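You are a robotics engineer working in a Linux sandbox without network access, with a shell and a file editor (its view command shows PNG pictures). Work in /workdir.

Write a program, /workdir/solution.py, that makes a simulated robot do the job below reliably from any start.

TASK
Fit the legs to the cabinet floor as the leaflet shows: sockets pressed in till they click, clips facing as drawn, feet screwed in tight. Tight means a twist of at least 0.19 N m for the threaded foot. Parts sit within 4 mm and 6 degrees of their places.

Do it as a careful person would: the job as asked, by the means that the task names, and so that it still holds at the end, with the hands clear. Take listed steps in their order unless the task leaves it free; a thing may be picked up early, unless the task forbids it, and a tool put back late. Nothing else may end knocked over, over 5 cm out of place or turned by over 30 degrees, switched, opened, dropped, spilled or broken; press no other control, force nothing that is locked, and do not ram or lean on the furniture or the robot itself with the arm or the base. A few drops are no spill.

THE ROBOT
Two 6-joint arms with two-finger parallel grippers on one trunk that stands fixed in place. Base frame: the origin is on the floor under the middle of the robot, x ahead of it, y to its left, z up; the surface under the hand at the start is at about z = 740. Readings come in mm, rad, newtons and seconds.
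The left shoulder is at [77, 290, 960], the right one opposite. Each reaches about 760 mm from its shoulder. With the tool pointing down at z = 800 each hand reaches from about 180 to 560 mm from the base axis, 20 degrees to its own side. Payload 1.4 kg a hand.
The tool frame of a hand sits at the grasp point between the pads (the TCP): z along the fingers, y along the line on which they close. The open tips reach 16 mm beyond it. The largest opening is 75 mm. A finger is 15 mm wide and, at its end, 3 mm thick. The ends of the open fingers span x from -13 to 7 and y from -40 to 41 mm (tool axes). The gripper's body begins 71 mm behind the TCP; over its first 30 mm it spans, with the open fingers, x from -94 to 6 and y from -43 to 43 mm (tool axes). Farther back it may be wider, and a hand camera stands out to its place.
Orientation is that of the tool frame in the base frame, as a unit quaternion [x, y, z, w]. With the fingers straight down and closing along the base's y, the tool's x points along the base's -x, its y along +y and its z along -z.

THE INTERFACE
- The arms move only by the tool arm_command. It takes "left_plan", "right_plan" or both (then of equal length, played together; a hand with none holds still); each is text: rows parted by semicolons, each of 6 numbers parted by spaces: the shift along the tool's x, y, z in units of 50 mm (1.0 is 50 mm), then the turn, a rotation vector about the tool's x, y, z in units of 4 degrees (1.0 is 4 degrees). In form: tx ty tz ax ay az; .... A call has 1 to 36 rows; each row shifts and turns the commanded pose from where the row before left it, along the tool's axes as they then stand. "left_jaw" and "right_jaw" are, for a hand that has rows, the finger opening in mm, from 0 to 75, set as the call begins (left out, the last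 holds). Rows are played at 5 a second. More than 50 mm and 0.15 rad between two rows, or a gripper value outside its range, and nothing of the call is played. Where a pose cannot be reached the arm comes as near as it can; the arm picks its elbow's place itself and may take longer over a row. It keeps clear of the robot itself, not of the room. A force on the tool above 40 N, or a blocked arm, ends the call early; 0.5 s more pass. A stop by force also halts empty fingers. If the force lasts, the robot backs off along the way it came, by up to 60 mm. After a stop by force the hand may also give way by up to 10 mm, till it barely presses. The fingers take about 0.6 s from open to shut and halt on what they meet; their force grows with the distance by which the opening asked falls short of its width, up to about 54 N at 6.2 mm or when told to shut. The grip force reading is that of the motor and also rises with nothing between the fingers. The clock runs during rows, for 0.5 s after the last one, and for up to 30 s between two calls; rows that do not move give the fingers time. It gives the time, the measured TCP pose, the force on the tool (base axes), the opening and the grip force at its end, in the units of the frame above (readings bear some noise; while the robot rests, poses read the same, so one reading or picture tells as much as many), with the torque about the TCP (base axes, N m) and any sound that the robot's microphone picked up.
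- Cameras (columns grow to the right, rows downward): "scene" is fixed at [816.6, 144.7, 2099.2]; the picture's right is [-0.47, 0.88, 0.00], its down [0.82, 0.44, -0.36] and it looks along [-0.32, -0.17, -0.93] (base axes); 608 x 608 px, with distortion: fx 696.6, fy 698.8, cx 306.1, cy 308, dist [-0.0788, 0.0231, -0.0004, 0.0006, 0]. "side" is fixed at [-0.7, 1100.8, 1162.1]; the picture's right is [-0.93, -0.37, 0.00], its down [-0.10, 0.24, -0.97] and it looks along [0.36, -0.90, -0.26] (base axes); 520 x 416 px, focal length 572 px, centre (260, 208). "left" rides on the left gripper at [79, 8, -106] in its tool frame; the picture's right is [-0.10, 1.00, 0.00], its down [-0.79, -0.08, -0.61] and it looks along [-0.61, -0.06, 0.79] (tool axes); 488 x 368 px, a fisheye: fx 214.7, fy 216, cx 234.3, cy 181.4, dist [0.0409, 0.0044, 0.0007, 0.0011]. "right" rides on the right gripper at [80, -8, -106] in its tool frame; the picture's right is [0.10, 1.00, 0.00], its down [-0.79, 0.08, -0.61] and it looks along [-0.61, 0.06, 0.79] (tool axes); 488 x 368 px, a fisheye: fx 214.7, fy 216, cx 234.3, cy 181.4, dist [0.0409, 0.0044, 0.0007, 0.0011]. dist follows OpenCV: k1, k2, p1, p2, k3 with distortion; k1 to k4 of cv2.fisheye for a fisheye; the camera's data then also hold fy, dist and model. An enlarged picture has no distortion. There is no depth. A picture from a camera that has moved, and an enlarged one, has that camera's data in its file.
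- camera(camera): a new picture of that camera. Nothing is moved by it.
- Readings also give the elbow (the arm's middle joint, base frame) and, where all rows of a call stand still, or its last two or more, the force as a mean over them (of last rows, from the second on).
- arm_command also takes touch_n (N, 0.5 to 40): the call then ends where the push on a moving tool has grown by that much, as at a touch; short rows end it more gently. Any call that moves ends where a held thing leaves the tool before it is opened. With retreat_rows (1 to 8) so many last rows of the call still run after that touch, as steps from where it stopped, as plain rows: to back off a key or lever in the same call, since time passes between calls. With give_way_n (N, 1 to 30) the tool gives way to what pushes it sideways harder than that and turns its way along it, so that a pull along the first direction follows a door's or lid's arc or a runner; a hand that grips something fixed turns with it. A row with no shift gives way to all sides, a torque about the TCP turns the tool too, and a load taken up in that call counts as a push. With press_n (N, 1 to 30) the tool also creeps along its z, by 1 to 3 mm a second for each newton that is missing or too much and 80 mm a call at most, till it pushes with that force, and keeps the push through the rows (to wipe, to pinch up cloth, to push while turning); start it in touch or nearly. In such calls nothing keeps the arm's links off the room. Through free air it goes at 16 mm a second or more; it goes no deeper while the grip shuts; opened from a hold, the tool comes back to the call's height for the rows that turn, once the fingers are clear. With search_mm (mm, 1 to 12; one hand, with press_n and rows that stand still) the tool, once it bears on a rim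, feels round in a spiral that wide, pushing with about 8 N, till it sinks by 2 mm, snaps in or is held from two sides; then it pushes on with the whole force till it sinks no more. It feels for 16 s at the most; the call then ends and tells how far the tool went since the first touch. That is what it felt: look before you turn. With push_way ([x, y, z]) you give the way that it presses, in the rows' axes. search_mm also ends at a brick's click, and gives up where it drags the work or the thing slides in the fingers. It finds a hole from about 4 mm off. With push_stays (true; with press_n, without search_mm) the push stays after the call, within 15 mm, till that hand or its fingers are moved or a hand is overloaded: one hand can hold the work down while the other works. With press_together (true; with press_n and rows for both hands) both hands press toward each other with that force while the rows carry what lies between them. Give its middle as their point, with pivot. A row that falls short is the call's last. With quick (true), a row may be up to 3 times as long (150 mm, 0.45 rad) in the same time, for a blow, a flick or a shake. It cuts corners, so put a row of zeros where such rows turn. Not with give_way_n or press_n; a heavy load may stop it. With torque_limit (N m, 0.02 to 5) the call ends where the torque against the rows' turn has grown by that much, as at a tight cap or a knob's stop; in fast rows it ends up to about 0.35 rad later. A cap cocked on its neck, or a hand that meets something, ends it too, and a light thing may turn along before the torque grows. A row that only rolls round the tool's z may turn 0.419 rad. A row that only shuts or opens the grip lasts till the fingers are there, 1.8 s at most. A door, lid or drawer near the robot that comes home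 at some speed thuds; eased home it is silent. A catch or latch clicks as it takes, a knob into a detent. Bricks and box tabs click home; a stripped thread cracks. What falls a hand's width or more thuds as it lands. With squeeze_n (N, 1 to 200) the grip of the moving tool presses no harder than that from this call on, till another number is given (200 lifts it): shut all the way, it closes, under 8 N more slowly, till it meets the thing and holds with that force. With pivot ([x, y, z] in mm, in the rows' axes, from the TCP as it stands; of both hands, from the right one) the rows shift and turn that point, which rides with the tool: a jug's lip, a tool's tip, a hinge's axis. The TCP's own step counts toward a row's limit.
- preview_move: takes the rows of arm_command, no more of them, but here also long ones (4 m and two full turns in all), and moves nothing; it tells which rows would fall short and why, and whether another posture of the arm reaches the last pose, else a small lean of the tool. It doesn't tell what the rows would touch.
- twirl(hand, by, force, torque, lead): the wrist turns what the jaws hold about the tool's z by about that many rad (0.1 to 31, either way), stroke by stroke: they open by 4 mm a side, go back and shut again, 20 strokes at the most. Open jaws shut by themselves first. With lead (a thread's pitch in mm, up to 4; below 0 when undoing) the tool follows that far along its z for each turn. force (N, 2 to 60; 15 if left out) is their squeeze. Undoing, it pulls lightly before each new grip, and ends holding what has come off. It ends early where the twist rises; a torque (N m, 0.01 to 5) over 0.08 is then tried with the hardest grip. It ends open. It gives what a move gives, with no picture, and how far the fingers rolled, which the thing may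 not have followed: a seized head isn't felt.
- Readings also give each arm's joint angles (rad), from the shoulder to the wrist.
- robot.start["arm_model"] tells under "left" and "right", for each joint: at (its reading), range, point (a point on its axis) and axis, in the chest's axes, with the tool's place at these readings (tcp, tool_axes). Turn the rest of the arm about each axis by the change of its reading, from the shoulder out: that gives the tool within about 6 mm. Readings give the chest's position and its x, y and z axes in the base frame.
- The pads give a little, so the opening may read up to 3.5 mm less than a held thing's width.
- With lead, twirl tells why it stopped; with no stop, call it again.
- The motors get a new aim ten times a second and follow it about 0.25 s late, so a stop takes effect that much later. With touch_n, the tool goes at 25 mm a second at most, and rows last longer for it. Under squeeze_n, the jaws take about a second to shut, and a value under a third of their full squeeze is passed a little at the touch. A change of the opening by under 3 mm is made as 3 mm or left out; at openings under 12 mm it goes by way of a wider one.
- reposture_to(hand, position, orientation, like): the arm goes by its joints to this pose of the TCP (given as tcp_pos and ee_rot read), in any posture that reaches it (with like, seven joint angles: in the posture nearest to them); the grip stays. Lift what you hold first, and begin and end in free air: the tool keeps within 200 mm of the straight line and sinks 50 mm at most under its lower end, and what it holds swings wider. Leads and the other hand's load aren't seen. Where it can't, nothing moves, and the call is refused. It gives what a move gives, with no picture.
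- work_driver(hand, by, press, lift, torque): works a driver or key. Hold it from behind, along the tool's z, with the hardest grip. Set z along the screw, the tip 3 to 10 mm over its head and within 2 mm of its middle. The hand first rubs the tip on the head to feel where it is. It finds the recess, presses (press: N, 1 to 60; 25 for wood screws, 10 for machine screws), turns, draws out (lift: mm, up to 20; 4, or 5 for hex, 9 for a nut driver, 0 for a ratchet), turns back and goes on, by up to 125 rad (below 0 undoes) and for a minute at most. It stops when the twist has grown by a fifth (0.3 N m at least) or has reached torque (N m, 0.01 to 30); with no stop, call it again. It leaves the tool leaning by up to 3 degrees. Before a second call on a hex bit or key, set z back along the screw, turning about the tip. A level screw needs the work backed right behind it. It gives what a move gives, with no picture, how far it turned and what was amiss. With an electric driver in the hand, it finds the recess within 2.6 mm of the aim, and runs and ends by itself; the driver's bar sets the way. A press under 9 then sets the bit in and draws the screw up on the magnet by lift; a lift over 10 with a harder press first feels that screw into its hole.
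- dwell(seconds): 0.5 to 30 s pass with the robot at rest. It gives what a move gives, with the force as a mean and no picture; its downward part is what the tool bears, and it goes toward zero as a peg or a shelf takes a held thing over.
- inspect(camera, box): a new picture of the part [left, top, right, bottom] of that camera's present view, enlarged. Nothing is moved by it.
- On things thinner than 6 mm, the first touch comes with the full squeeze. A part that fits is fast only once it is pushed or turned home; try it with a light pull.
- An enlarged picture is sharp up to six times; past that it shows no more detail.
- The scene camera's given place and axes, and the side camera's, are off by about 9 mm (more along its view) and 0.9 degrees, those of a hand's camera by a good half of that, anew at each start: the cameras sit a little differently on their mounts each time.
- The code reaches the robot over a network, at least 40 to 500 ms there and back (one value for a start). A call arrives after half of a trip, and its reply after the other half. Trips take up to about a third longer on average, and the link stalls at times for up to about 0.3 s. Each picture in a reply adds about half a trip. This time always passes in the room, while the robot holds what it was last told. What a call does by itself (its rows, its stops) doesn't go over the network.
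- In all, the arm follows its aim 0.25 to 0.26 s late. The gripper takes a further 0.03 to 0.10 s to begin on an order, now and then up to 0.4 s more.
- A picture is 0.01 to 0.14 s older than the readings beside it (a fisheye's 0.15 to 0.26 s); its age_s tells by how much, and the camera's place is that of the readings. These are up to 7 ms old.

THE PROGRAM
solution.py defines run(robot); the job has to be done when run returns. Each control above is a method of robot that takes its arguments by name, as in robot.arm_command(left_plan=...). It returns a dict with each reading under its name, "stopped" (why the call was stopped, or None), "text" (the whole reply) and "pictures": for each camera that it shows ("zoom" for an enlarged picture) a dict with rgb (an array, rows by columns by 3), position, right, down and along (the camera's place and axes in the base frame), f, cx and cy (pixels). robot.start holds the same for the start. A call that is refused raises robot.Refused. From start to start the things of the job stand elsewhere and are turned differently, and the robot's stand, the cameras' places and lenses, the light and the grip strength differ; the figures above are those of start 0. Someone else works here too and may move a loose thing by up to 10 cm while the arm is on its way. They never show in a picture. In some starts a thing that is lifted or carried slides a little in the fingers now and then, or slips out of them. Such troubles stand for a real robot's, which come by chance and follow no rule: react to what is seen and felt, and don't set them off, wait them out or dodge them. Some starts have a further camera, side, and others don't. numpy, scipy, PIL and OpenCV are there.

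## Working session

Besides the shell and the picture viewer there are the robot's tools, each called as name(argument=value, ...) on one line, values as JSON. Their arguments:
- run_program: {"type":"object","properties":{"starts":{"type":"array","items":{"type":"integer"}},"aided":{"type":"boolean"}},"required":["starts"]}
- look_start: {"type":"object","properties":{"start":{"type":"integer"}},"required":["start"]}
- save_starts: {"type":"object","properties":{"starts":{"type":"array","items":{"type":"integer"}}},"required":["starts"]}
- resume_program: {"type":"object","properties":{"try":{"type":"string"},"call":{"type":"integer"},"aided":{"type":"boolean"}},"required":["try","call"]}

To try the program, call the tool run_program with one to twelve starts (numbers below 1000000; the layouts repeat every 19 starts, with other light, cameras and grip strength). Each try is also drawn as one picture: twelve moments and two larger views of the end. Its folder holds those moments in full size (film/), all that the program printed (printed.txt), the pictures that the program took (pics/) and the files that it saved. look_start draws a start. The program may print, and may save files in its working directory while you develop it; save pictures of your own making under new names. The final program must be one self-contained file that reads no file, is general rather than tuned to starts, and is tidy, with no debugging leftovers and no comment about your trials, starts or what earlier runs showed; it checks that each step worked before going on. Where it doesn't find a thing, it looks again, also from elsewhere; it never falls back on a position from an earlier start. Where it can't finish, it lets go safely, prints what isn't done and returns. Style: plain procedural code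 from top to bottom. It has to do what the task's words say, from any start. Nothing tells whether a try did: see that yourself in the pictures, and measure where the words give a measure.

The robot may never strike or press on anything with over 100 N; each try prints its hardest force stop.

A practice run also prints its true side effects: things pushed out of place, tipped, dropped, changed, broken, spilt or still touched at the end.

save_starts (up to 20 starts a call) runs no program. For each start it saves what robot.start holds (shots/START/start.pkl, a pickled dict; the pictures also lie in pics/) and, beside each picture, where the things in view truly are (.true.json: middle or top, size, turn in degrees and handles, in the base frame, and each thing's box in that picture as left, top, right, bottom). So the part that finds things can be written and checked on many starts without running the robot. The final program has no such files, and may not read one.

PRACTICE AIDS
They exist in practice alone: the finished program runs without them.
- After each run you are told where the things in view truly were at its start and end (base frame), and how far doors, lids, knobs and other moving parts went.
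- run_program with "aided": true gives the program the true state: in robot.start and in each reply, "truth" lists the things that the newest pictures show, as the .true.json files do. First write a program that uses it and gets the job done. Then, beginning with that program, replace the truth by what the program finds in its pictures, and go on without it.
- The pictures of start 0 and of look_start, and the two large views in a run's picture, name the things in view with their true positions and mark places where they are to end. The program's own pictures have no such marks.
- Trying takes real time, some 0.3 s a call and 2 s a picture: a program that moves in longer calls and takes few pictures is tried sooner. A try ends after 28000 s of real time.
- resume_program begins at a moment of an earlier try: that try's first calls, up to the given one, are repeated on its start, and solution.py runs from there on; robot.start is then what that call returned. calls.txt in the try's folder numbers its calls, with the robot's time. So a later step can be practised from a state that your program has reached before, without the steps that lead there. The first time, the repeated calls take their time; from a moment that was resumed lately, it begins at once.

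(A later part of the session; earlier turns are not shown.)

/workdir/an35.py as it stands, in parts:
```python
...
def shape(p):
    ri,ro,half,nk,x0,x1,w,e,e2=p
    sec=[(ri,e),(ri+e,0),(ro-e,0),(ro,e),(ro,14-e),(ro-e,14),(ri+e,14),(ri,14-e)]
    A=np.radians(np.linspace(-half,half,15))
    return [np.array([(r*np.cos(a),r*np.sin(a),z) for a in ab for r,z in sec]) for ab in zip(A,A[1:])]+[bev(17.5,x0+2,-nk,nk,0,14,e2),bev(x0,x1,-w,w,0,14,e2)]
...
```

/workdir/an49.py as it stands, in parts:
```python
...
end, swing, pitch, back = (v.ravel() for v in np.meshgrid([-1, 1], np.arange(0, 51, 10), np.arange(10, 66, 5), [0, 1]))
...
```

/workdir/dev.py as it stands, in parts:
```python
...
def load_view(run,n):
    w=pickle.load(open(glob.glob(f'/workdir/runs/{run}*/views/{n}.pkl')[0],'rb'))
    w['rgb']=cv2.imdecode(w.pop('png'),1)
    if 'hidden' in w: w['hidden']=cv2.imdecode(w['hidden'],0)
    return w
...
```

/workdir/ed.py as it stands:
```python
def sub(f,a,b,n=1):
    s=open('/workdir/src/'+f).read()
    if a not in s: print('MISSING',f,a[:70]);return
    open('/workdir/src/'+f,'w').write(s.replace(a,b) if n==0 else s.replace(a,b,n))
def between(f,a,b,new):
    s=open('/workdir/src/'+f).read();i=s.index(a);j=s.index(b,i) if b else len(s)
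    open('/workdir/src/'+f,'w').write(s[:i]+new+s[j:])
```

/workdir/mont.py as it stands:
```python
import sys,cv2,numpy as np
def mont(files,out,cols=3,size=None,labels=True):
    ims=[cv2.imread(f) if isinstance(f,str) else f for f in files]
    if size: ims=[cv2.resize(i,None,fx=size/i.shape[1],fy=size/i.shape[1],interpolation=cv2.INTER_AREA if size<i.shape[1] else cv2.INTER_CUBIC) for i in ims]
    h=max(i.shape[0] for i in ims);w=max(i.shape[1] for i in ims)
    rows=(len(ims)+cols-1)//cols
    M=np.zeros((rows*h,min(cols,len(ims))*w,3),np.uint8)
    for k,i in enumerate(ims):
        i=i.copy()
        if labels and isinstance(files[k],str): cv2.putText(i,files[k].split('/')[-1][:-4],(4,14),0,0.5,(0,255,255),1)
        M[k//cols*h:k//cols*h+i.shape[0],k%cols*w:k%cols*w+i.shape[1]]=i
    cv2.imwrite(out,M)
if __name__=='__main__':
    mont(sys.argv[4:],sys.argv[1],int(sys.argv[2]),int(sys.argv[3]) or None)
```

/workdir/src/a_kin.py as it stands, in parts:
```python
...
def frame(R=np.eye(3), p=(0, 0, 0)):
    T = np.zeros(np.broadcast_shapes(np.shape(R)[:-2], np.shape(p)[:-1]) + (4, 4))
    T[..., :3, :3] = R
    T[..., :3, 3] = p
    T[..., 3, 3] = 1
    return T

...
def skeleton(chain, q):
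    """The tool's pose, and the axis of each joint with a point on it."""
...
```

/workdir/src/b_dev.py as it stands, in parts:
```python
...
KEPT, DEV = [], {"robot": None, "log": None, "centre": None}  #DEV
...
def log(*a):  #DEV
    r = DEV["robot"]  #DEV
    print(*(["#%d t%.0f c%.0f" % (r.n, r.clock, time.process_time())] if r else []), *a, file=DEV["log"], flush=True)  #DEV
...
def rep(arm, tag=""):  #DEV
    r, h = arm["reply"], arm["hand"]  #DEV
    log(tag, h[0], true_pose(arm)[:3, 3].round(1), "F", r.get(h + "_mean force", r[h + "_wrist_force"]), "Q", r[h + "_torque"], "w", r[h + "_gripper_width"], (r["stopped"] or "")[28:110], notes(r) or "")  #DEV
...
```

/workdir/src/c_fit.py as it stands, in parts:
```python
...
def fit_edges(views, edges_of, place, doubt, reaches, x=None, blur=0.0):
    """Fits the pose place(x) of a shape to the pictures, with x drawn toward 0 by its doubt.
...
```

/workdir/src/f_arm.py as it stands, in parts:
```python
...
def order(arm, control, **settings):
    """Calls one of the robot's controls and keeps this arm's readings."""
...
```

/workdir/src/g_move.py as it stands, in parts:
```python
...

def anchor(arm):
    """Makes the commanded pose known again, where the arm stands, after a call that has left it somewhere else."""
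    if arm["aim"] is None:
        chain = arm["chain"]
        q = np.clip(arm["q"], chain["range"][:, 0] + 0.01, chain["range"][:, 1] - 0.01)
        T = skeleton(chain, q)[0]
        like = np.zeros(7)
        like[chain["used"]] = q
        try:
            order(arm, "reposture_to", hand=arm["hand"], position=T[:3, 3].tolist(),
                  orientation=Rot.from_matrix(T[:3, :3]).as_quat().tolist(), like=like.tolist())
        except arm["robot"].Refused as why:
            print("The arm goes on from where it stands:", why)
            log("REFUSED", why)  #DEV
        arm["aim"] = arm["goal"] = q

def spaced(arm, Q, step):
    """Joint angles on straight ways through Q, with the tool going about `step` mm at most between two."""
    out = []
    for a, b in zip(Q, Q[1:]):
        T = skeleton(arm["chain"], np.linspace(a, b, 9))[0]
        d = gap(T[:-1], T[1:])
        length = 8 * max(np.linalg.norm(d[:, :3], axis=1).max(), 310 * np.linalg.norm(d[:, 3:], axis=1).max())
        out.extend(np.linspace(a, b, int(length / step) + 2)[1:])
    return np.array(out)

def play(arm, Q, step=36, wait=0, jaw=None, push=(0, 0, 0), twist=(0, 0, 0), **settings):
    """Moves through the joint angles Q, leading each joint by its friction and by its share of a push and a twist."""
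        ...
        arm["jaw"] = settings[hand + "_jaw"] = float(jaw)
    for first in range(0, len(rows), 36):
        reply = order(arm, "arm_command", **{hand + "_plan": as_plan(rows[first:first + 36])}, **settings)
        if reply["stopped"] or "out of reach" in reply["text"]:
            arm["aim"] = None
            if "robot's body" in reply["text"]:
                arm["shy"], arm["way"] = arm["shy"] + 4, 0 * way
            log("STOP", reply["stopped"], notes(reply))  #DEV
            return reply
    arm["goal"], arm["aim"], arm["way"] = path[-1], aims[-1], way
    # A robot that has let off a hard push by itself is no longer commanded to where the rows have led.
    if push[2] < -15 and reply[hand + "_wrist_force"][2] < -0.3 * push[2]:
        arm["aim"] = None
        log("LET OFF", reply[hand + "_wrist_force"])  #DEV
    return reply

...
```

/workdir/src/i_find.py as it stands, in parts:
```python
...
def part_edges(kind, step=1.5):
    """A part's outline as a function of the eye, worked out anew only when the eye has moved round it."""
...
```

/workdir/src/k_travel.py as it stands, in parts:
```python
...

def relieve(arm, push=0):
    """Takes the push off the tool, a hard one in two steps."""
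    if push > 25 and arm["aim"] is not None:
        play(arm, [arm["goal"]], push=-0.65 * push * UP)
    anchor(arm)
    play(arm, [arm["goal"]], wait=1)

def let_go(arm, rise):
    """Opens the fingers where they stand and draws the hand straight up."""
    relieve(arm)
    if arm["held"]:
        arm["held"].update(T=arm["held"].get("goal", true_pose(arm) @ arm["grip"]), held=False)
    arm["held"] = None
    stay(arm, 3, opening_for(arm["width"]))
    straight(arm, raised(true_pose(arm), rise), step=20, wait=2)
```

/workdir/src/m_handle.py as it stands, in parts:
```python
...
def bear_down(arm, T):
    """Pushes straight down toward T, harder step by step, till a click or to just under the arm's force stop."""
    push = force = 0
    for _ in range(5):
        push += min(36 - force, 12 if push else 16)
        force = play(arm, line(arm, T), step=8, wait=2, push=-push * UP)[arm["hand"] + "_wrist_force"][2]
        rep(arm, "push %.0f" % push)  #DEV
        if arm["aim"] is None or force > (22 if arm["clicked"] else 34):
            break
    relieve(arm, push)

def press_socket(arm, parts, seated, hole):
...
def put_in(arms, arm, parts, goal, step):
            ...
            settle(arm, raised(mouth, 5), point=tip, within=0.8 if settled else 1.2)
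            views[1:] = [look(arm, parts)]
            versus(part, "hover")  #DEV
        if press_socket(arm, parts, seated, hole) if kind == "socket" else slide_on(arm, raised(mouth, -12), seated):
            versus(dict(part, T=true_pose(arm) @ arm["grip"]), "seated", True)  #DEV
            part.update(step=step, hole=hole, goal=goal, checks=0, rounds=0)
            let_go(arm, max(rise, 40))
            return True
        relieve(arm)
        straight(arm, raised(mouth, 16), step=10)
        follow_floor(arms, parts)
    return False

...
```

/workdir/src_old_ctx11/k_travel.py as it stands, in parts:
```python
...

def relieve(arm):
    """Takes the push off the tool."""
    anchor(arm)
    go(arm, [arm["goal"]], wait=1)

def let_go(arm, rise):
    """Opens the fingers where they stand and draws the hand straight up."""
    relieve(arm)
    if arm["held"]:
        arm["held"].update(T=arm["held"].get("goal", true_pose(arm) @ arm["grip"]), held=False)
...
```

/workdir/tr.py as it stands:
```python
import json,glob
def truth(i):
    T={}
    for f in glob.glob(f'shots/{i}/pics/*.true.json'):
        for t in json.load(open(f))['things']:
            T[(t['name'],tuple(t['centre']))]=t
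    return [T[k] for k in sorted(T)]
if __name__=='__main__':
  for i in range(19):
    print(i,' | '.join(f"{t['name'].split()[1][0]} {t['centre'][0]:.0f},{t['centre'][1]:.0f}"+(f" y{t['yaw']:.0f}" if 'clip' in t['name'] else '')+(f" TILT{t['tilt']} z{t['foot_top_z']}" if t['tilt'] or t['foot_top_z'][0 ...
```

```bash
cd /workdir && mv exp.py exp_ladder057.py && cp -r src src_old_ctx16 && cat > /tmp/e1.py <<'E'
from ed import *
between('g_move.py','def anchor(arm):','def spaced(','''def command(arm, q):
    """Commands the joint angles q outright, wherever the commanded pose has been left. Gives whether the robot took them."""
    chain = arm["chain"]
    q = np.clip(q, chain["range"][:, 0] + 0.01, chain["range"][:, 1] - 0.01)
    T = skeleton(chain, q)[0]
    like = np.zeros(7)
    like[chain["used"]] = q
    try:
        reply = order(arm, "reposture_to", hand=arm["hand"], position=T[:3, 3].tolist(),
                      orientation=Rot.from_matrix(T[:3, :3]).as_quat().tolist(), like=like.tolist())
    except arm["robot"].Refused:
        log("REFUSED", __import__("traceback").format_exc()[-200:])  #DEV
        return False
    if reply["stopped"]: log("STOP in command", reply["stopped"])  #DEV
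    arm["aim"] = arm["goal"] = arm["q"] if reply["stopped"] else q
    return True

def anchor(arm):
    """Makes the commanded pose known again, where the arm stands, after a call that has left it somewhere else."""
    if arm["aim"] is None and not command(arm, arm["q"]):
        arm["aim"] = arm["goal"] = arm["q"]

''')
between('g_move.py','    # A robot that has let off a hard push','    return reply\n\ndef stay','')
between('k_travel.py','def relieve(','def let_go(','''def relieve(arm):
    """Takes the push off the tool. The robot may have let it off by itself, and rows would then lead too far back."""
    if arm["aim"] is None:
        anchor(arm)
    elif not command(arm, arm["goal"]):
        play(arm, [arm["goal"]], wait=1)
    rep(arm, "relieved")  #DEV

''')
sub('m_handle.py','    relieve(arm, push)\n','    relieve(arm)\n')
E
python3 /tmp/e1.py; sed -n 1,30p src/g_move.py | head -40; grep -n "arm\[\"goal\"\], arm\[\"aim\"\], arm\[\"way\"\] = " -A6 src/g_move.py; cat ed.py
```

```text
def as_plan(rows):
    return "; ".join(" ".join("%.6f" % v for v in row / ROW) for row in rows)

def command(arm, q):
    """Commands the joint angles q outright, wherever the commanded pose has been left. Gives whether the robot took them."""
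    chain = arm["chain"]
    q = np.clip(q, chain["range"][:, 0] + 0.01, chain["range"][:, 1] - 0.01)
    T = skeleton(chain, q)[0]
    like = np.zeros(7)
    like[chain["used"]] = q
    try:
        reply = order(arm, "reposture_to", hand=arm["hand"], position=T[:3, 3].tolist(),
                      orientation=Rot.from_matrix(T[:3, :3]).as_quat().tolist(), like=like.tolist())
    except arm["robot"].Refused:
        log("REFUSED", __import__("traceback").format_exc()[-200:])  #DEV
        return False
    if reply["stopped"]: log("STOP in command", reply["stopped"])  #DEV
    arm["aim"] = arm["goal"] = arm["q"] if reply["stopped"] else q
    return True

def anchor(arm):
    """Makes the commanded pose known again, where the arm stands, after a call that has left it somewhere else."""
    if arm["aim"] is None and not command(arm, arm["q"]):
        arm["aim"] = arm["goal"] = arm["q"]

def spaced(arm, Q, step):
    """Joint angles on straight ways through Q, with the tool going about `step` mm at most between two."""
    out = []
    for a, b in zip(Q, Q[1:]):
64:    arm["goal"], arm["aim"], arm["way"] = path[-1], aims[-1], way
65-    return reply
66-
67-def stay(arm, rows=1, jaw=None, **settings):
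68-    """Holds the commanded pose, while the fingers or a push do their work."""
69-    if jaw is not None:
70-        arm["jaw"] = settings[arm["hand"] + "_jaw"] = float(jaw)
def sub(f,a,b,n=1):
    s=open('/workdir/src/'+f).read()
    if a not in s: print('MISSING',f,a[:70]);return
    open('/workdir/src/'+f,'w').write(s.replace(a,b) if n==0 else s.replace(a,b,n))
def between(f,a,b,new):
    s=open('/workdir/src/'+f).read();i=s.index(a);j=s.index(b,i) if b else len(s)
    open('/workdir/src/'+f,'w').write(s[:i]+new+s[j:])
```

```bash
cd /workdir && for s in 150 136 137 140 145 151 149; do echo "== $s"; grep -n "SETBACK\|tint" runs/054_start$s/log.txt | cut -c1-140 | head -20; done
```

```text
== 150
290:#266 t460 c46 SETBACK a tube isn't seen where it was 
399:#370 t697 c88    tint foot [120. 345. 774.] 8035 -0.7753853
400:#370 t697 c88 SETBACK a foot is no longer where it was 
438:#409 t787 c112    tint foot [119. 345. 774.] 7894 -0.7286364
439:#409 t787 c112 SETBACK a foot is no longer where it was 
477:#448 t872 c131    tint foot [120. 345. 774.] 8026 -0.7821029
478:#448 t872 c131 SETBACK a foot is no longer where it was 
516:#487 t957 c150    tint foot [120. 345. 774.] 7765 -0.7340226
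517:#487 t957 c150 SETBACK a foot is no longer where it was 
555:#526 t1044 c170    tint foot [120. 345. 774.] 7510 -0.79379684
556:#526 t1044 c170 SETBACK a foot is no longer where it was 
594:#565 t1130 c190    tint foot [120. 345. 774.] 7663 -0.7605712
595:#565 t1130 c190 SETBACK a foot is no longer where it was 
633:#604 t1216 c209    tint foot [120. 345. 774.] 7765 -0.7680945
634:#604 t1216 c209 SETBACK a foot is no longer where it was 
== 136
354:#334 t653 c28    tint clip [-128.  361.  759.] 884 -0.69480735
355:#334 t653 c28 SETBACK a clip is no longer where it was 
1069:#1272 t2975 c106 SETBACK a move was stopped 
== 137
340:#330 t470 c28    tint clip [ 44. 419. 759.] 1192 -0.658237
341:#330 t470 c28 SETBACK a clip is no longer where it was 
609:#561 t832 c48 SETBACK a foot isn't seen where it was 
== 140
196:#189 t293 c20    tint clip [ 61. 430. 759.] 578 0.0
200:#191 t294 c20    tint clip [ 61. 430. 759.] 709 0.0
436:#406 t640 c31 SETBACK a clip isn't seen where it was 
659:#607 t990 c65 SETBACK a foot isn't seen where it was 
713:#671 t1104 c73 SETBACK the fingers met something beside a foot 
719:#681 t1125 c73 SETBACK the fingers met something beside a foot 
725:#691 t1147 c73 SETBACK the fingers met something beside a foot 
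731:#701 t1168 c74 SETBACK the fingers met something beside a foot 
737:#711 t1189 c74 SETBACK the fingers met something beside a foot 
743:#721 t1210 c74 SETBACK the fingers met something beside a foot 
749:#731 t1230 c74 SETBACK the fingers met something beside a foot 
755:#741 t1252 c75 SETBACK the fingers met something beside a foot 
== 145
280:#253 t511 c55    tint clip [ 25. 419. 759.] 462 0.016038936
698:#613 t1180 c71 SETBACK a foot isn't seen where it was 
732:#677 t1328 c85 SETBACK a foot isn't seen where it was 
== 151
127:#119 t179 c21    tint socket [-120.  272.  772.] 2649 -1.0
128:#119 t179 c21 SETBACK a socket is no longer where it was 
== 149
418:#407 t650 c23 SETBACK a part slipped out of the fingers 
841:#984 t1697 c40 SETBACK a foot isn't felt to be tight 
```

```bash
cd /workdir && sed -n 392,440p runs/054_start150/log.txt | cut -c1-150 | grep -v "  look\|truth .*est" | head -30; grep "truth.*foot" runs/054_start150/log.txt | sed -n 1,40p | cut -c1-140 | awk 'NR<=14'; grep -n "def colour_at" -A16 src/i_find.py; grep -n "def facing" -A8 src/*.py
```

```text
#363 t665 c75   floor (-0.1 -0.1 0.0 | 0.0 0.0 0.0) 173 178 [0.09 0.09]
#363 t665 c88   plan 91.0
#363 t665 c88 MOVE ('tube', (-85.0, -160.0), 0, 0) left [216. 411. 756.] pitch 20 w 32 [[-0.0, -1.0, 0.0], [0.0, 122.5, 786.0]]
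#368 t695 c88   refit (0.0 2.9 -2.2 | -0.3 0.0 -0.0) 0.61
#370 t697 c88    tint foot [120. 345. 774.] 8035 -0.7753853
#370 t697 c88 SETBACK a foot is no longer where it was 
#375 t707 c88   floor (-0.1 -0.0 0.0 | 0.0 0.0 -0.0) 281 281 [0.06 0.08]
#402 t753 c98  found clip (0, 0) [-128. -360.  759.] 0.74 [('clip', (0, 0), 0.81, 0.74), ('clip', (90, 0), 0.34, 0.2)]
#402 t753 c98  found clip (0, 0) [ -45. -361.  759.] 0.85 [('clip', (0, 0), 0.77, 0.85), ('clip', (90, 0), 0.39, 0.16)]
#402 t753 c98  found clip (0, 0) [-53. 373. 759.] 0.81 [('clip', (0, 0), 0.71, 0.81), ('clip', (90, 0), 0.49, 0.18)]
#402 t753 c98  found foot (0, 0) [  37. -376.  774.] 0.82 [('foot', (0, 0), 0.67, 0.82), ('foot', (0, 62), 0.64, 0.4)]
#402 t753 c98  found foot (0, 0) [119. 345. 774.] 0.71 [('foot', (0, 0), 0.66, 0.71), ('foot', (0, 62), 0.55, 0.54)]
#402 t753 c98  found clip (0, 0) [-137.  374.  759.] 0.82 [('clip', (0, 0), 0.63, 0.82), ('clip', (90, 0), 0.4, 0.15)]
#402 t753 c98  found foot (0, 0) [ 119. -344.  774.] 0.72 [('foot', (0, 0), 0.59, 0.72), ('foot', (0, 62), 0.54, 0.54)]
#402 t753 c98  found foot (0, 0) [ 81. 421. 774.] 0.86 [('foot', (0, 0), 0.55, 0.86), ('foot', (0, 62), 0.55, 0.43)]
#402 t753 c98  found tube (0, 90) [216. 411. 756.] 0.70 [('tube', (0, 90), 0.49, 0.7)]
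#402 t753 c98 CHECKPOINT 402 done 7
#403 t753 c98   floor (-0.1 -0.0 0.0 | 0.0 0.0 -0.0) 281 281 [0.06 0.08]
#403 t753 c112   plan 99.0
#403 t753 c112 MOVE ('tube', (-85.0, -160.0), 0, 0) left [216. 411. 756.] pitch 20 w 32 [[-0.0, -1.0, 0.0], [0.0, 122.5, 786.0]]
#407 t785 c112   refit (0.0 3.1 -1.7 | -0.2 0.0 0.0) 0.61
#409 t787 c112    tint foot [119. 345. 774.] 7894 -0.7286364
#409 t787 c112 SETBACK a foot is no longer where it was 
#414 t797 c112   floor (-0.1 -0.0 0.0 | 0.0 0.0 -0.0) 281 281 [0.06 0.08]
#44 t65 c19    truth  foot [  37. -377.  774.] est-truth [-0.5  0.9 -0. ] tilt 0/0.0 yaw 114.0 [752.0, 796.0]
#44 t65 c19    truth  foot [120. 345. 774.] est-truth [-0.3 -0.1 -0. ] tilt 0/0.0 yaw -90.0 [752.0, 796.0]
#44 t65 c19    truth  foot [ 81. 421. 774.] est-truth [ 0.1 -0.2 -0. ] tilt 0/0.0 yaw -162.0 [752.0, 796.0]
#44 t65 c19    truth  foot [ 120. -345.  774.] est-truth [-0.4  0.7  0. ] tilt 0/0.0 yaw -90.0 [752.0, 796.0]
#72 t141 c36    truth  foot [  37. -377.  774.] est-truth [-0.3  0.9 -0. ] tilt 0/0.0 yaw 114.0 [752.0, 796.0]
#72 t141 c36    truth  foot [120. 345. 774.] est-truth [-0.3 -0.3 -0. ] tilt 0/0.0 yaw -90.0 [752.0, 796.0]
#72 t141 c36    truth  foot [ 81. 421. 774.] est-truth [ 0.1 -0.3 -0. ] tilt 0/0.0 yaw -162.0 [752.0, 796.0]
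#72 t141 c36    truth  foot [ 120. -345.  774.] est-truth [-0.2  0.7 -0. ] tilt 0/0.0 yaw -90.0 [752.0, 796.0]
#298 t515 c60    truth  foot [  37. -377.  774.] est-truth [-0.7  0.7 -0. ] tilt 0/0.0 yaw 114.0 [752.0, 796.0]
#298 t515 c60    truth  foot [120. 345. 774.] est-truth [-0.5 -0.  -0. ] tilt 0/0.0 yaw -90.0 [752.0, 796.0]
#298 t515 c60    truth  foot [ 81. 421. 774.] est-truth [-0.3 -0.  -0. ] tilt 0/0.0 yaw -162.0 [752.0, 796.0]
#298 t515 c60    truth  foot [ 120. -345.  774.] est-truth [-0.7  0.6 -0. ] tilt 0/0.0 yaw -90.0 [752.0, 796.0]
#326 t587 c73    truth  foot [  37. -377.  774.] est-truth [-0.4  0.7 -0. ] tilt 0/0.0 yaw 114.0 [752.0, 796.0]
#326 t587 c73    truth  foot [120. 345. 774.] est-truth [-0.4 -0.1 -0. ] tilt 0/0.0 yaw -90.0 [752.0, 796.0]
50:def colour_at(view, kind, T):
51-    """The tints of the pixels that would show the part."""
52-    return tints(view)[cv2.erode(paint(view, SHAPES[kind], T), np.ones((3, 3))) > view.get("hidden", 0), int(kind == "clip")]
53-
54-def band_shows(views, T):
55-    """Whether a tube's grey band is where T has it, rather than its black end or the bare top beyond that."""
56-    contrasts = []
57-    for view in views:
58-        eye = moved(np.linalg.inv(T), view["T"][:3, 3])
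59-        way = turn(np.multiply.outer(np.linspace(-0.8, 0.8, 9), UP)) @ unit(eye * [1, 1, 0])
60-        aside = np.broadcast_to(24 * np.cross(UP, way[4]), way.shape)
61-        uv = project(view, moved(T, np.array([16 * way, 16 * way, aside, -aside]) + np.multiply.outer([[98], [80], [98], [98]], UP)))
62-        if in_sight(view, uv[:2]).all() and np.hypot(*eye[:2]) > 0.25 * abs(eye[2] - 90):
63-            band, shaft, *beside = np.log(np.median(sample(view["rgb"], uv), 1) + 10)
64-            contrasts.append([np.mean(band - shaft), np.abs(beside - band).max(1).min()])
65-    to_shaft, to_top = np.median(contrasts, 0) if contrasts else (1, 1)
66-    return to_shaft > 0.5 and (to_top > 0.2 or abs(T[2, 2]) > 0.5)
src/i_find.py:20:def facing(views, point):
src/i_find.py-21-    """The views that show this point well."""
src/i_find.py-22-    return [v for v in views if in_sight(v, project(v, point), 8) and (point - v["T"][:3, 3]) @ v["T"][:3, 2] > 20
src/i_find.py-23-            and np.linalg.norm(point - v["T"][:3, 3]) < 2.1 * v["f"][0]]
src/i_find.py-24-
src/i_find.py-25-def tube_edges(eye, step):
src/i_find.py-26-    """A tube's outline but for its lower end, which a holder may hide, with the near edges of its grey band and its bore."""
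src/i_find.py-27-    P, way, _ = outline(SHAPES["tube"], eye, DARK, step)
src/i_find.py-28-    edges = [(P[P[:, 2] > 11], way[P[:, 2] > 11])]
```

```bash
cd /workdir && cat sv.py | head -30; ls runs/054_start150/views | sort -n | awk -F. '$1>360 && $1<375' | tr '\n' ' '
```

```text
# sv.py run cols scale n n n ... [ckN] : montage of kept views (with parts of checkpoint N, else with last fit)
from dev import *
import sys
run,cols,k=sys.argv[1],int(sys.argv[2]),float(sys.argv[3]);ns=[a for a in sys.argv[4:] if a.isdigit()];ck=[a[2:] for a in sys.argv[4:] if a.startswith('ck')]
ims=[]
for n in ns:
    v=load_view(run,n)
    if 'raw' in sys.argv: v.pop('fit',0);v.pop('hidden',0)
    im=draw_parts(v,load_ck(run,ck[0])[1],k) if ck else draw_fit(v,k,0.8)
    cv2.putText(im,n,(4,16),0,0.6,(0,255,255),2);ims.append(im)
tile(ims,cols)
362.pkl 363.pkl 368.pkl 370.pkl 
```

```bash
cd /workdir && python3 sv.py 054_start150 2 1.4 368 370 ck362 2>&1 | tail -3
```

```text
(no output)
```

View /workdir/v/m.png

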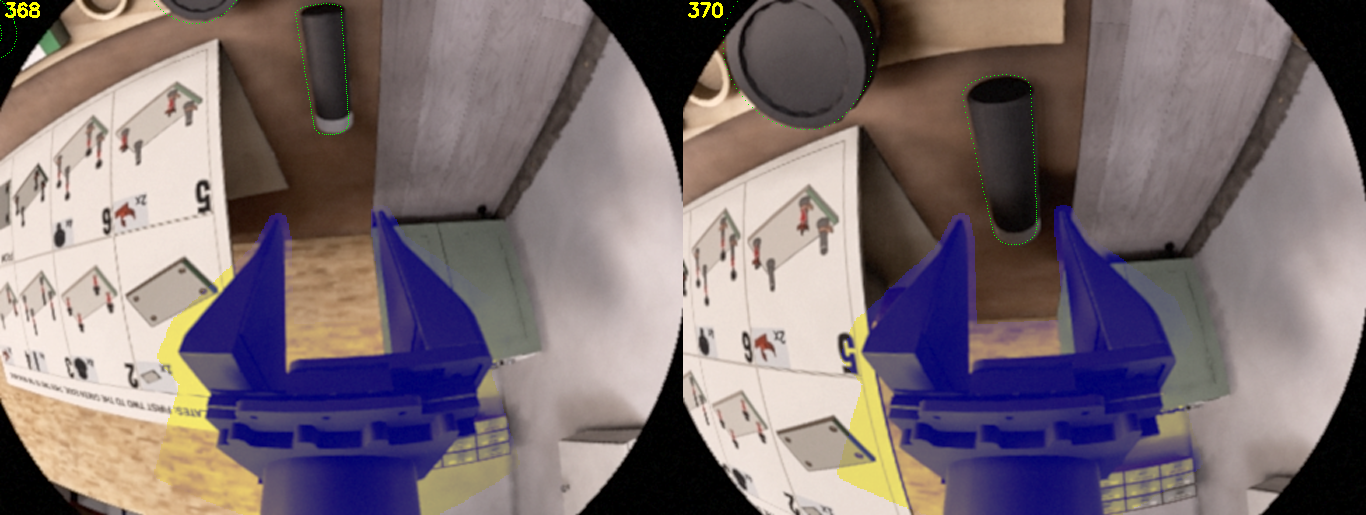

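```bash
cd /workdir && sed -n 1,52p src/i_find.py; sed -n 66,78p src/i_find.py; sed -n 100,199p src/i_find.py
```

```text
CELL = 4.0

def tints(view):
    """For each pixel, from -1 to 1: whether it is of a black part, and whether of a clip. 0 is hidden by the other kind."""
    if "tints" not in view:
        v = np.log(cv2.GaussianBlur(view["rgb"].astype(np.float32), (0, 0), 0.8) + 10)
        x, y = np.meshgrid(np.arange(-125.0, 126, 10), np.arange(-430.0, 431, 10))
        uv = project(view, np.dstack([x, y, ground(x, y)]))
        wood = (sample(v, uv) - (ground(x, y) == FLOOR_Z)[..., None] * [0.2, 0.35, 0.52])[in_sight(view, uv)]
        wood = wood if len(wood) > 20 else np.log([[190.0, 165.0, 130.0]])
        r, g, b = np.moveaxis(v - np.median(wood - wood[:, :1], 0) - np.percentile(wood[:, 0], 60), -1, 0)
        black = np.clip(np.minimum.reduce([(b - np.minimum(1.2 * r + 0.22, 1.4 * r + 0.36)) / 0.08, -r / 0.15, (0.2 - g + (r + b) / 2) / 0.06]), -1, 1)
        orange = np.clip((r - 0.7 * g - 0.3 * b - np.interp(r, [-0.6, 0], [0.3, 0.13])) / 0.06, -1, 1)
        # Where the red is burnt out, a clip looks as pale as the wood.
        orange = np.maximum(orange, np.clip(np.minimum((v[..., 0] - np.log(252)) / 0.04, (r - b) / 0.08), -1, 0))
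        view["tints"] = np.dstack([np.maximum(black, np.minimum(orange, 0)), np.maximum(orange, np.minimum(black, 0))]).astype(np.float32)
    return view["tints"]

def facing(views, point):
    """The views that show this point well."""
    return [v for v in views if in_sight(v, project(v, point), 8) and (point - v["T"][:3, 3]) @ v["T"][:3, 2] > 20
            and np.linalg.norm(point - v["T"][:3, 3]) < 2.1 * v["f"][0]]

def tube_edges(eye, step):
    """A tube's outline but for its lower end, which a holder may hide, with the near edges of its grey band and its bore."""
    P, way, _ = outline(SHAPES["tube"], eye, DARK, step)
    edges = [(P[P[:, 2] > 11], way[P[:, 2] > 11])]
    out = drum(1, 0, 0, int(90 / step))[:int(90 / step)]
    for r, z, lighter, face in ((16, BAND_Z, UP + 0 * out, out), (BORE_R, HEIGHT["tube"], out, UP)):
        P = r * out + z * UP
        way = unit(np.cross(np.cross(UP, out), P - eye))
        ok = (np.sum(unit(eye - P) * face, 1) > 0.2) & (out @ unit(eye * [1, 1, 0]) > 0.3)
        edges.append((P[ok], (way * np.sign(np.sum(way * lighter, 1))[:, None])[ok]))
    P, way = (np.vstack(e) for e in zip(*edges))
    return P, way, np.full(len(P), DARK)

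def part_edges(kind, step=1.5):
    """A part's outline as a function of the eye, worked out anew only when the eye has moved round it."""
    known = []
    def edges_of(eye):
        for way, edges in known:
            if way @ unit(eye - MIDDLE[kind]) > 0.9993:
                return edges
        edges = tube_edges(eye, step) if kind == "tube" else outline(SHAPES[kind], eye, ORANGE if kind == "clip" else DARK, step)
        known.append((unit(eye - MIDDLE[kind]), edges))
        return known[-1][1]
    return edges_of

def colour_at(view, kind, T):
    """The tints of the pixels that would show the part."""
    return tints(view)[cv2.erode(paint(view, SHAPES[kind], T), np.ones((3, 3))) > view.get("hidden", 0), int(kind == "clip")]
    return to_shaft > 0.5 and (to_top > 0.2 or abs(T[2, 2]) > 0.5)

def stands_out(views, kind, T):
    """From 0 to 1: how far the pictures have the part's colour where it would lie, and not all round it."""
    inside, around = [np.zeros(1)], [np.zeros(1)]
    for view in views:
        mask = paint(view, SHAPES[kind], T)
        rim = cv2.dilate(mask, np.ones((11, 11))) - cv2.dilate(mask, np.ones((5, 5))) > view.get("hidden", 0)
        inside.append(colour_at(view, kind, T))
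        around.append(tints(view)[rim, int(kind == "clip")] <= 0)
    return np.clip(np.concatenate(inside).mean() + 0.3, 0, 1) * min(1.5 * np.concatenate(around).mean(), 1)

def fit_part(views, kind, T, doubt, reaches):

def best_of(views, rivals, thorough):
    """The one among rival guesses at a place that fits the pictures best, set free of its rest if that fits much better."""
    shown = facing(views, middle(rivals[0]))
    for g in rivals:
        g["T"], g["share"] = fit_resting(shown, g["kind"], g["T"], thorough)
    best = dict(max(rivals, key=lambda g: g["share"]))
    T, share = fit_part(shown, best["kind"], best["T"], [5, 5, 6, 0.3, 0.3, 0.3], (12, 9, 6, 4, 3, 3))
    if share > best["share"] + 0.12 and (np.linalg.norm(T[2, :3] - best["T"][2, :3]) > 0.14 or abs(T[2, 3] - best["T"][2, 3]) > 11):
        best.update(T=T, share=share if share > 0.6 else best["share"], rest=None)
    if best["kind"] == "tube" and best["T"][2, 2] > 0.5 and not band_shows(shown, best["T"]):
        best["T"] = best["T"] @ frame(turn([0, np.pi, 0]), HEIGHT["tube"] * UP)
    best["rivals"] = [(g["kind"], g["rest"], round(float(g["merit"]), 2), round(float(g["share"]), 2)) for g in sorted(rivals, key=lambda g: -g["share"])[:2]]  #DEV
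    return best

def vote_on_room(views, xs, ys):
    """How far the pictures agree that each cell over the bench holds a black part, or a clip."""
    x, y, z = np.meshgrid(xs, ys, CELL * (np.arange(28) + 0.5), indexing="ij")
    P = np.stack([x, y, z + ground(x, y)], -1).astype(np.float32)
    votes, count = np.zeros(x.shape + (2,), np.float32), np.zeros(x.shape, np.float32)
    for view in views:
        near = np.linalg.norm(P[:, :, 0] - view["T"][:3, 3], axis=-1) < 2.1 * view["f"][0]
        near &= in_sight(dict(view, hidden=np.zeros(view["rgb"].shape[:2])), project(view, P[:, :, 7]), -40)
        grown = cv2.dilate(tints(view), np.ones((3, 3)))
        for i in np.flatnonzero(near.any(1)):
            uv = project(view, P[i, near[i]])
            ok = in_sight(view, uv)
            votes[i, near[i]] += ok[..., None] * sample(grown, uv)
            count[i, near[i]] += ok
    return votes / np.maximum(count + 0.5, 2.5)[..., None]

def match_rests(room, kind, rest):
    """For a part resting in this way over each cell: how well it fills the room that was voted for, at its best heading."""
    cells = np.stack(np.meshgrid(np.arange(-15, 16), np.arange(-15, 16), np.arange(28), indexing="ij"), -1)
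    room = np.pad(np.moveaxis(room, 2, 0), ((0, 0), (18, 18), (18, 18)), constant_values=-0.3)
    _, nx, ny = np.array(room.shape) - 36
    headings = np.arange(0, 2 * np.pi, np.pi / 12) if kind == "clip" or rest[1] % 180 else np.zeros(1)
    T = resting(kind, rest, z=0)
    P = (cells + [0, 0, 0.5]) * CELL
    depth = outside_by(kind, moved(np.linalg.inv(T), P))
    body = depth < 0
    beside = (depth > 5) & (depth < 9) & body.any((0, 1)) & ~(depth < 4).any(2, keepdims=True)
    some = lambda points, n: points[np.random.default_rng(0).permutation(len(points))[:n]]
    body, beside = some(P[body & (depth > -7)], 60), some(P[beside], 40)
    merits = []
    for heading in headings:
        mean = lambda points: sum(room[k, i:i + nx, j:j + ny] for i, j, k in np.round(
            points @ turn(heading * UP).T / CELL + [18, 18, -0.5]).astype(int)) / len(points)
        merits.append(mean(body) - 0.35 * (mean(beside) + 1))
    return np.max(merits, 0), headings[np.argmax(merits, 0)]

def overlap(a, b):
    inner = moved(np.linalg.inv(b["T"]) @ a["T"], np.vstack([0.75 * V + 0.25 * V.mean(0) for V in SHAPES[a["kind"]]]))
    return np.linalg.norm(middle(a) - middle(b)) < 20 or np.mean(outside_by(b["kind"], inner) < -1) > 0.1

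def hiding(views, parts):
    """Copies of the views in which these parts' pixels don't count."""
    for view in views:
        layers(view), tints(view)
    pieces = [moved(p["T"], V) for p in parts for V in SHAPES[p["kind"]]]
    return [dict(view, hidden=view.get("hidden", 0) | paint(view, pieces, grow=2)) for view in views]

def guess_parts(views):
    """Rough poses of whatever may be a part on the bench, the likeliest first."""
    xs, ys = np.arange(-200, 310, CELL), np.arange(-470, 470, CELL)
    room = vote_on_room(views, xs, ys)
    guesses = []
    for kind in SHAPES:
        for rest in RESTS[kind]:
            merit, heading = match_rests(room[..., int(kind == "clip")], kind, rest)
            merit = merit.astype(np.float32)
            for i, j in np.argwhere((merit >= cv2.dilate(merit, np.ones((7, 7)))) & (merit > 0.05)):
                guesses.append({"kind": kind, "rest": rest, "merit": merit[i, j], "at": np.array([xs[i], ys[j]]),
                                "T": resting(kind, rest, heading[i, j], xs[i], ys[j])})
    taken = [faces(moved(WORLD["bench"], V)) for V in FIXTURES[:4]]
    return sorted((g for g in guesses if min((F @ np.r_[middle(g), 1]).max() for F in taken) > 0), key=lambda g: -g["merit"])

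def find_parts(views, known):
    """Finds the loose parts that the views show beside the known ones: first the plain ones, then those still wanted."""
    guesses, found, doubtful = guess_parts(views), [], []
    views = hiding(views, known)
    wanted = lambda g: sum(p["kind"] == g["kind"] for p in known + found) < 4 and not any(overlap(g, p) for p in known + found)
    guesses = [g for g in guesses if wanted(g)]
    while guesses and len(doubtful) < 50:
        first = guesses[0]
        rivals = list({(g["kind"], g["rest"]): g for g in guesses[::-1] if np.linalg.norm(g["at"] - first["at"]) < 25
                       and (g["kind"] == "clip") == (first["kind"] == "clip")}.values())
        guesses = [g for g in guesses if not any(g is r for r in rivals)]
        best = best_of(views, rivals, False)
        if best["share"] > 0.7:
            found.append(best)
            guesses = [g for g in guesses if wanted(g)]
            views = hiding(views, [best])
        else:
            doubtful.append(rivals)
    doubtful = [[g for g in rivals if wanted(g) and g["merit"] + g["share"] > 0.3] for rivals in doubtful]
    for best in sorted((best_of(views, rivals, True) for rivals in doubtful if rivals), key=lambda g: -g["share"]):
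        if best["share"] > 0.22 and wanted(best):
            found.append(best)
    return found
```

```bash
cd /workdir && cat > /tmp/sb.py <<'E'
import sys,re
for s in sys.argv[2:]:
    L=open('/workdir/runs/%s_start%s/log.txt'%(sys.argv[1],s)).read().split('\n')
    for i,l in enumerate(L):
        if 'SETBACK' in l and ("isn't seen where" in l or 'no longer' in l):
            mv=next(x for x in L[i::-1] if 'MOVE' in x)
            print('==',s,l[:90]);print('   ',mv[:110]);print('   ',[x[:100] for x in L[i-3:i] if 'refit (' in x or 'tint' in x])
            kind=l.split('SETBACK a ')[1].split()[0]
            nxt=[]
            for x in L[i+1:]:
                if 'CHECKPOINT' in x: break
                m=re.search(r'found %s \S+ \S+ (\[.*?\]) (\S+)'%kind,x)
                if m: nxt.append(m[1]+m[2])
            print('    found',nxt)
E
python3 /tmp/sb.py 054 136 137 140 145 151; python3 /tmp/sb.py 057 152 154; python3 /tmp/sb.py 054 150 | head -4; sed -n 1062,1072p runs/054_start136/log.txt | cut -c1-190
```

```text
== 136 #334 t653 c28 SETBACK a clip is no longer where it was 
    #330 t644 c28 MOVE ('clip', (-85.0, 160.0), 0, 90) left [-129.  361.  759.] pitch 10 w 41.2 
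    ['#334 t653 c28    tint clip [-128.  361.  759.] 884 -0.69480735']
    found ['[ -45. -362.  759.]0.86', '[-129. -361.  759.]0.76', '[-96. 302. 759.]0.79']
== 137 #330 t470 c28 SETBACK a clip is no longer where it was 
    #326 t465 c28 MOVE ('clip', (-85.0, 160.0), 0, 90) left [ 44. 420. 759.] pitch 0 w 41.2 
    ['#330 t470 c28    tint clip [ 44. 419. 759.] 1192 -0.658237']
    found ['[ -45. -362.  759.]0.83', '[-19. 382. 759.]0.92', '[-128. -361.  759.]0.79']
== 137 #561 t832 c48 SETBACK a foot isn't seen where it was 
    #534 t779 c46 MOVE ('foot', (-85.0, -160.0), 0, 0) left [167. 400. 759.] pitch 18 w 55.4 
    ['#561 t832 c48   refit (-0.3 -0.7 -0.4 | -2.1 0.0 1.1) 0.09']
    found ['[-82.  53. 789.]0.36', '[-87.  67. 789.]0.79']
== 140 #406 t640 c31 SETBACK a clip isn't seen where it was 
    #374 t589 c28 MOVE ('clip', (-85.0, 160.0), np.float64(14.0), 180) right [-145. -353.  759.] pitch 20 w 41.2 
    ['#406 t640 c31   refit (1.1 -3.3 0.0 | -0.0 -0.0 4.8) 0.04']
    found ['[ -44. -361.  759.]0.89', '[-77. -43. 777.]0.88']
== 140 #607 t990 c65 SETBACK a foot isn't seen where it was 
    #583 t919 c63 MOVE ('foot', (-85.0, -160.0), 0, 0) left [244. 426. 762.] pitch 50 w 22 [[-0.5, -0.86, 0.14], [
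    ['#607 t990 c65   refit (-1.0 0.9 2.2 | 6.4 -1.4 3.5) 0.03']
    found ['[-66. -43. 789.]0.71']
== 145 #613 t1180 c71 SETBACK a foot isn't seen where it was 
    #609 t1162 c71 MOVE ('foot', (-85.0, -160.0), 0, 0) left [185. 352. 759.] pitch 24 w 55.4 
    ['#613 t1180 c71   refit (2.0 -1.4 3.8 | -3.2 -0.0 1.7) 0.19']
    found ['[193. 363. 759.]0.38', '[186. 351. 759.]0.40']
== 145 #677 t1328 c85 SETBACK a foot isn't seen where it was 
    #674 t1313 c85 MOVE ('foot', (-85.0, -160.0), 0, 0) left [186. 351. 759.] pitch 57 w 55.4 [[0.0, 0.0, 1.0], [-
    ['#677 t1328 c85   refit (-1.1 0.2 -1.8 | 0.8 -0.0 -0.4) 0.01']
    found ['[178. 363. 762.]0.39', '[165. 358. 759.]0.78']
== 151 #119 t179 c21 SETBACK a socket is no longer where it was 
    #113 t166 c21 MOVE ('socket', (-85.0, 160.0), 0, 0) left [-120.  272.  772.] pitch 5 w 41 
    ['#119 t179 c21    tint socket [-120.  272.  772.] 2649 -1.0']
    found ['[-127. -279.  773.]0.86', '[-56. 247. 772.]0.85']
== 152 #51 t104 c24 SETBACK a socket isn't seen where it was 
    #45 t73 c23 MOVE ('socket', (85.0, 160.0), 0, 0) left [-120.  272.  772.] pitch 5 w 41 
    ['#51 t104 c24    tint socket [-120.  272.  772.] 3059 -0.3617459', '#51 t104 c24   refit (1.4 0.3 0.0 | -0.0 -0.0 0.0) 0.00']
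    found ['[-35. 272. 772.]0.93', '[-137.  246.  772.]0.88', '[-120. -272.  772.]0.94', '[ -35. -272.  772.]0.94']
== 150 #266 t460 c46 SETBACK a tube isn't seen where it was 
    #264 t456 c46 MOVE ('tube', (-85.0, 160.0), 0, 0) right [ 139. -284.  804.] pitch 10 w 32 
    ['#266 t460 c46   refit (-0.2 1.1 0.0 | -0.0 0.0 -0.0) 0.16']
    found ['[216. 411. 756.]0.66', '[ 139. -284.  804.]0.39', '[216. 411. 756.]0.75', '[ 139. -284.  804.]0.37']
#1262 t2952 c106   look 112/119 (0.3 0.3 -0.1 | 0.2 0.0 0.1) (0.4 -0.0 -0.3 | 0.1 0.1 -0.0)
#1263 t2956 c106   settle 0.7 [-1. -6.  0. -2.  2. -1.]
#1266 t2962 c106   creep [-0. -5. -4. -9.  3. -2.] [-2.8  0.4  0.8]
#1267 t2962 c106    LEG lifted c(-11 1 z800 t0 y-98) t(1 -1 z774 t0 y132) f(1 -1 z849 t0 y-6)
#1269 t2969 c106   creep [ -3.  -0. -10.   4.   3.   2.] [0.5 3.  0.2]
#1270 t2969 c106    LEG drawn c(-11 1 z800 t0 y-97) t(1 -1 z774 t0 y132) f(1 -1 z849 t0 y-6)
#1272 t2975 c106 STOP None ["right hand out of reach, approached as far as the arm can: row 7 (row 7: the arm would meet the robot's body; short by 4.0 mm and 0.0 rad)"]
#1272 t2975 c106 SETBACK a move was stopped 
#1277 t2988 c107 CHECKPOINT 1277 done 20
#1278 t2988 c107   floor (-0.4 -0.5 0.0 | 0.0 0.0 0.0) 215 215 [0.08 0.11]
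#1279 t2988 c107   floor (-0.4 -0.5 0.0 | 0.0 0.0 0.0) 215 215 [0.08 0.11]
```

```bash
cd /workdir && sed -n 1,40p dev.py | cut -c1-220; grep -n "foot" src/d_shapes.py | cut -c1-220
```

```text
import glob,pickle,json,time
for f in sorted(glob.glob('/workdir/src/[a-w]_*.py')): exec(compile(open(f).read(),f,'exec'))
from tr import truth
from mont import mont
from scipy.optimize import least_squares
np.set_printoptions(suppress=True,precision=2,linewidth=200)
OFF={0:(100,0),1:(0,0),2:(50,-50),3:(0,0),4:(50,150),5:(50,-50),6:(100,0),7:(150,50),8:(0,0),9:(100,50),10:(50,0),11:(100,150),12:(150,50),13:(150,0),14:(0,0),15:(0,50),16:(150,150),17:(50,50),18:(0,100)}
def centre(i): return np.array([335+OFF[i%19][0],-105+OFF[i%19][1],0.])
ALL=[(x,y) for x in(-85,85) for y in(-160,160)]
def draw_fit(v,k=1):
    im=cv2.resize(v['rgb'][...,::-1],None,fx=k,fy=k,interpolation=cv2.INTER_CUBIC).copy()
    ok,uv,n,off,hgt,good=v['fit']
    for p,g in zip(uv,good): cv2.circle(im,tuple(np.round((p+0.5)*k-0.5).astype(int)),1,(0,255,0) if g else (0,0,255),-1)
    return im
def draw_fit(v,k=1,gamma=1):
    im=cv2.resize((255*(v['rgb'][...,::-1]/255.)**gamma).astype(np.uint8),None,fx=k,fy=k,interpolation=cv2.INTER_CUBIC).copy()
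    if 'hidden' in v:
        im[cv2.resize(v['hidden'],im.shape[1::-1],interpolation=0)>0,0]=110
    if 'fit' in v:
        uv,n,off,hgt=v['fit']
        for p,g in zip(uv,(hgt>0)&(abs(off)<1.2)):
            x,y=np.round((p+0.5)*k-0.5).astype(int);im[y:y+2,x:x+2]=(0,255,0) if g else (0,0,255)
    return im
def tool_of(r,h): return frame(Rot.from_quat(r[h+'_ee_rot']).as_matrix(),r[h+'_tcp_pos'])
SETS=[96,97,98,99,100,102,103,104,107,108,112,113]
HEIGHT={'socket':41,'tube':105,'foot':44,'clip':14}
def true_part(t,c):
    kind=next(k for k in SHAPES if k in t['name']);p=np.array(t['centre'])-c
    a=np.radians(t['yaw']-90)
    if kind=='clip': p=p-12*np.array([np.cos(a),np.sin(a),0])
    return {'kind':kind,'T':frame(turn(a*UP),[p[0],p[1],t['foot_top_z'][0]]),'tilt':t['tilt'],'centre':np.array(t['centre'])-c}
def survey_data(i):
    V,tr,S,arms=pickle.load(open(glob.glob(f'/workdir/runs/*_start{i}/survey.pkl')[-1],'rb'))
    given=V['scene']['T'];m=locate(V['scene'],HOLES,np.r_[[10]*3,[0.016]*3],0.03)
    for n in('zl','zr','zm'): V[n]['T']=V['scene']['T']@np.linalg.inv(given)@V[n]['T']
    return V,[true_part(t,centre(i)) for t in truth(i%19)],S,arms,m
def load_view(run,n):
    w=pickle.load(open(glob.glob(f'/workdir/runs/{run}*/views/{n}.pkl')[0],'rb'))
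    w['rgb']=cv2.imdecode(w.pop('png'),1)
    if 'hidden' in w: w['hidden']=cv2.imdecode(w['hidden'],0)
24:          "foot": [np.vstack([drum(9, 0, 0)[:32], drum(11, 2, 33)]), drum(27.7, 33, 44)],
31:RESTS = {"socket": [(0, 0), (0, 45), (0, 106), (0, 180)], "tube": [(0, 0), (0, 90)], "foot": [(0, 0), (0, 62), (0, 180)],
```

```bash
cd /workdir && cat > an60.py <<'E'
from dev import *
import re
for f in sorted(glob.glob('runs/054*/log.txt'))[:10]:
    run=f.split('/')[1];L=open(f).read().split('\n');out=[]
    for i,l in enumerate(L):
        m=re.search(r'(strokes|JOG) \((\S+), (\S+)\)',l)
        if not m: continue
        hole=(float(m[2]),float(m[3]))
        n=next((x for x in L[i+1:i+4] if '  look' in x),None)
        if not n: continue
        n=int(n.split()[0][1:])
        try: v=load_view(run,n)
        except Exception: continue
        v['hidden']=v.get('hidden',np.zeros(v['rgb'].shape[:2],np.uint8))
        fits=[]
        for z in(849,855,861):
            T0=frame(p=[*hole,z]);place=lambda x:frame(p=x)@T0
            x,ma,se,_=fit_edges([v],part_edges('foot'),place,[1,1,4],(6,4,3,2,2),None,0.4);fits.append((ma/(se+10),z+x[2]))
        out.append('%s%s'%(m[1][0],'/'.join('%.0f'%f[1] for f in fits))+'=%.1f(%.2f)'%max(fits)[::-1])
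    print(run[-3:],' '.join(out))
E
python3 an60.py
```

```text
134 s849/859/859=859.0(0.85) s859/859/859=859.0(0.80) s849/860/860=860.3(0.81) s853/860/861=860.5(0.84) J849/849/850=849.5(0.77) J849/849/850=849.9(0.80)
136 s852/860/861=860.7(0.83) s859/859/860=859.7(0.86) s859/859/860=859.9(0.82) s860/860/861=860.8(0.76) J849/850/850=850.3(0.75) J848/849/850=848.5(0.80) J848/849/850=849.1(0.76) J849/849/850=848.5(0.77) J848/849/850=849.7(0.81) J847/848/849=848.0(0.79)
137 s860/860/860=860.4(0.80) s853/859/859=858.9(0.79) s853/860/861=860.9(0.74) s859/860/860=860.2(0.86) J850/850/851=850.4(0.77) J849/850/850=849.0(0.81)
140 s852/860/860=860.0(0.70) s851/861/861=860.6(0.69) s853/860/860=860.1(0.70) s852/860/860=860.3(0.69) s854/860/860=859.8(0.70) s853/860/860=860.2(0.72) s852/860/860=860.0(0.69) s849/860/860=859.8(0.69)
145 s850/860/860=859.9(0.69) s854/859/860=859.4(0.72) s850/860/860=860.4(0.81) s850/860/860=860.0(0.81) J848/849/849=849.4(0.78) J849/850/850=849.5(0.78) J849/850/850=849.2(0.80) J849/849/850=848.8(0.80) J848/854/862=848.2(0.55)
146 s848/857/862=862.0(0.15) s853/860/861=860.2(0.76) s852/860/860=860.0(0.68) s848/849/861=848.5(0.71) s848/848/864=848.1(0.71) s851/859/860=860.0(0.77) J849/849/850=849.3(0.79) J849/849/850=849.1(0.80)
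147 s859/860/860=859.8(0.86) s859/859/860=859.0(0.78) s860/860/860=860.0(0.82) s853/861/861=861.1(0.82) J848/849/849=848.1(0.79) J848/849/849=848.3(0.78) J849/849/850=848.8(0.81) J848/849/849=848.2(0.82) J848/849/849=848.7(0.79) J849/849/850=848.8(0.79) J848/849/849=849.1(0.79) J848/849/849=848.4(0.79) J848/849/849=848.2(0.79)
149 s855/860/860=860.2(0.69) s854/860/860=859.7(0.71) s848/856/857=847.6(0.73) s851/861/861=860.7(0.81) s849/860/861=860.6(0.81) J849/850/851=850.0(0.82) J849/850/850=850.1(0.81) J849/850/850=849.9(0.79) J849/849/864=849.1(0.72) J849/849/864=849.3(0.73)
150 s848/859/859=859.5(0.80) s848/859/860=860.0(0.77) s850/860/860=859.9(0.80) s852/860/860=860.2(0.83) J849/850/850=849.5(0.81) J849/849/850=849.2(0.79) J849/849/850=849.3(0.79)
151 s850/860/861=860.5(0.80) s849/859/860=859.9(0.77) s849/859/860=859.5(0.71) s848/860/860=859.8(0.81) J849/850/850=849.8(0.74) J848/849/863=848.9(0.79) J849/849/863=848.5(0.79) J848/849/862=848.7(0.78) J848/849/863=848.3(0.76) J848/849/862=848.5(0.75) J848/849/862=848.9(0.76) J848/849/863=848.8(0.78) J849/849/863=849.2(0.76) J848/849/862=848.3(0.76) J848/849/862=848.7(0.75) J849/849/850=849.9(0.76) J849/849/850=848.8(0.75) J849/849/863=849.2(0.75) J848/849/863=849.1(0.78) J848/849/863=848.5(0.78)
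```

```bash
cd /workdir && grep -A4 -m1 "strokes" runs/054_start146/log.txt | cut -c1-150; n=$(grep -A4 -m1 "strokes" runs/054_start146/log.txt | grep -m1 "  look" | cut -d' ' -f1 | tr -d '#'); python3 sv.py 054_start146 1 1.3 $n raw
```

```text
#609 t990 c47 strokes (85.0, -160.0) right 14 pitch 20
#611 t994 c47   look 208/270 (2.1 2.8 1.6 | -0.7 1.1 -0.3) (1.7 1.6 0.2 | -0.2 0.3 -0.2)
#612 t997 c47   settle 1.2 [ 0.  8. 26. 14.  1.  1.]
#617 t1009 c47 turn 0.09 r [  86.3 -154.4  874.5] F [-6.0, -1.5, 13.9] Q [0.08, -0.14, 0.16] w 53.6  
#618 t1009 c47    LEG turn t(0 0 z773 t1 y-20) f(1 1 z859 t1 y-90)
```

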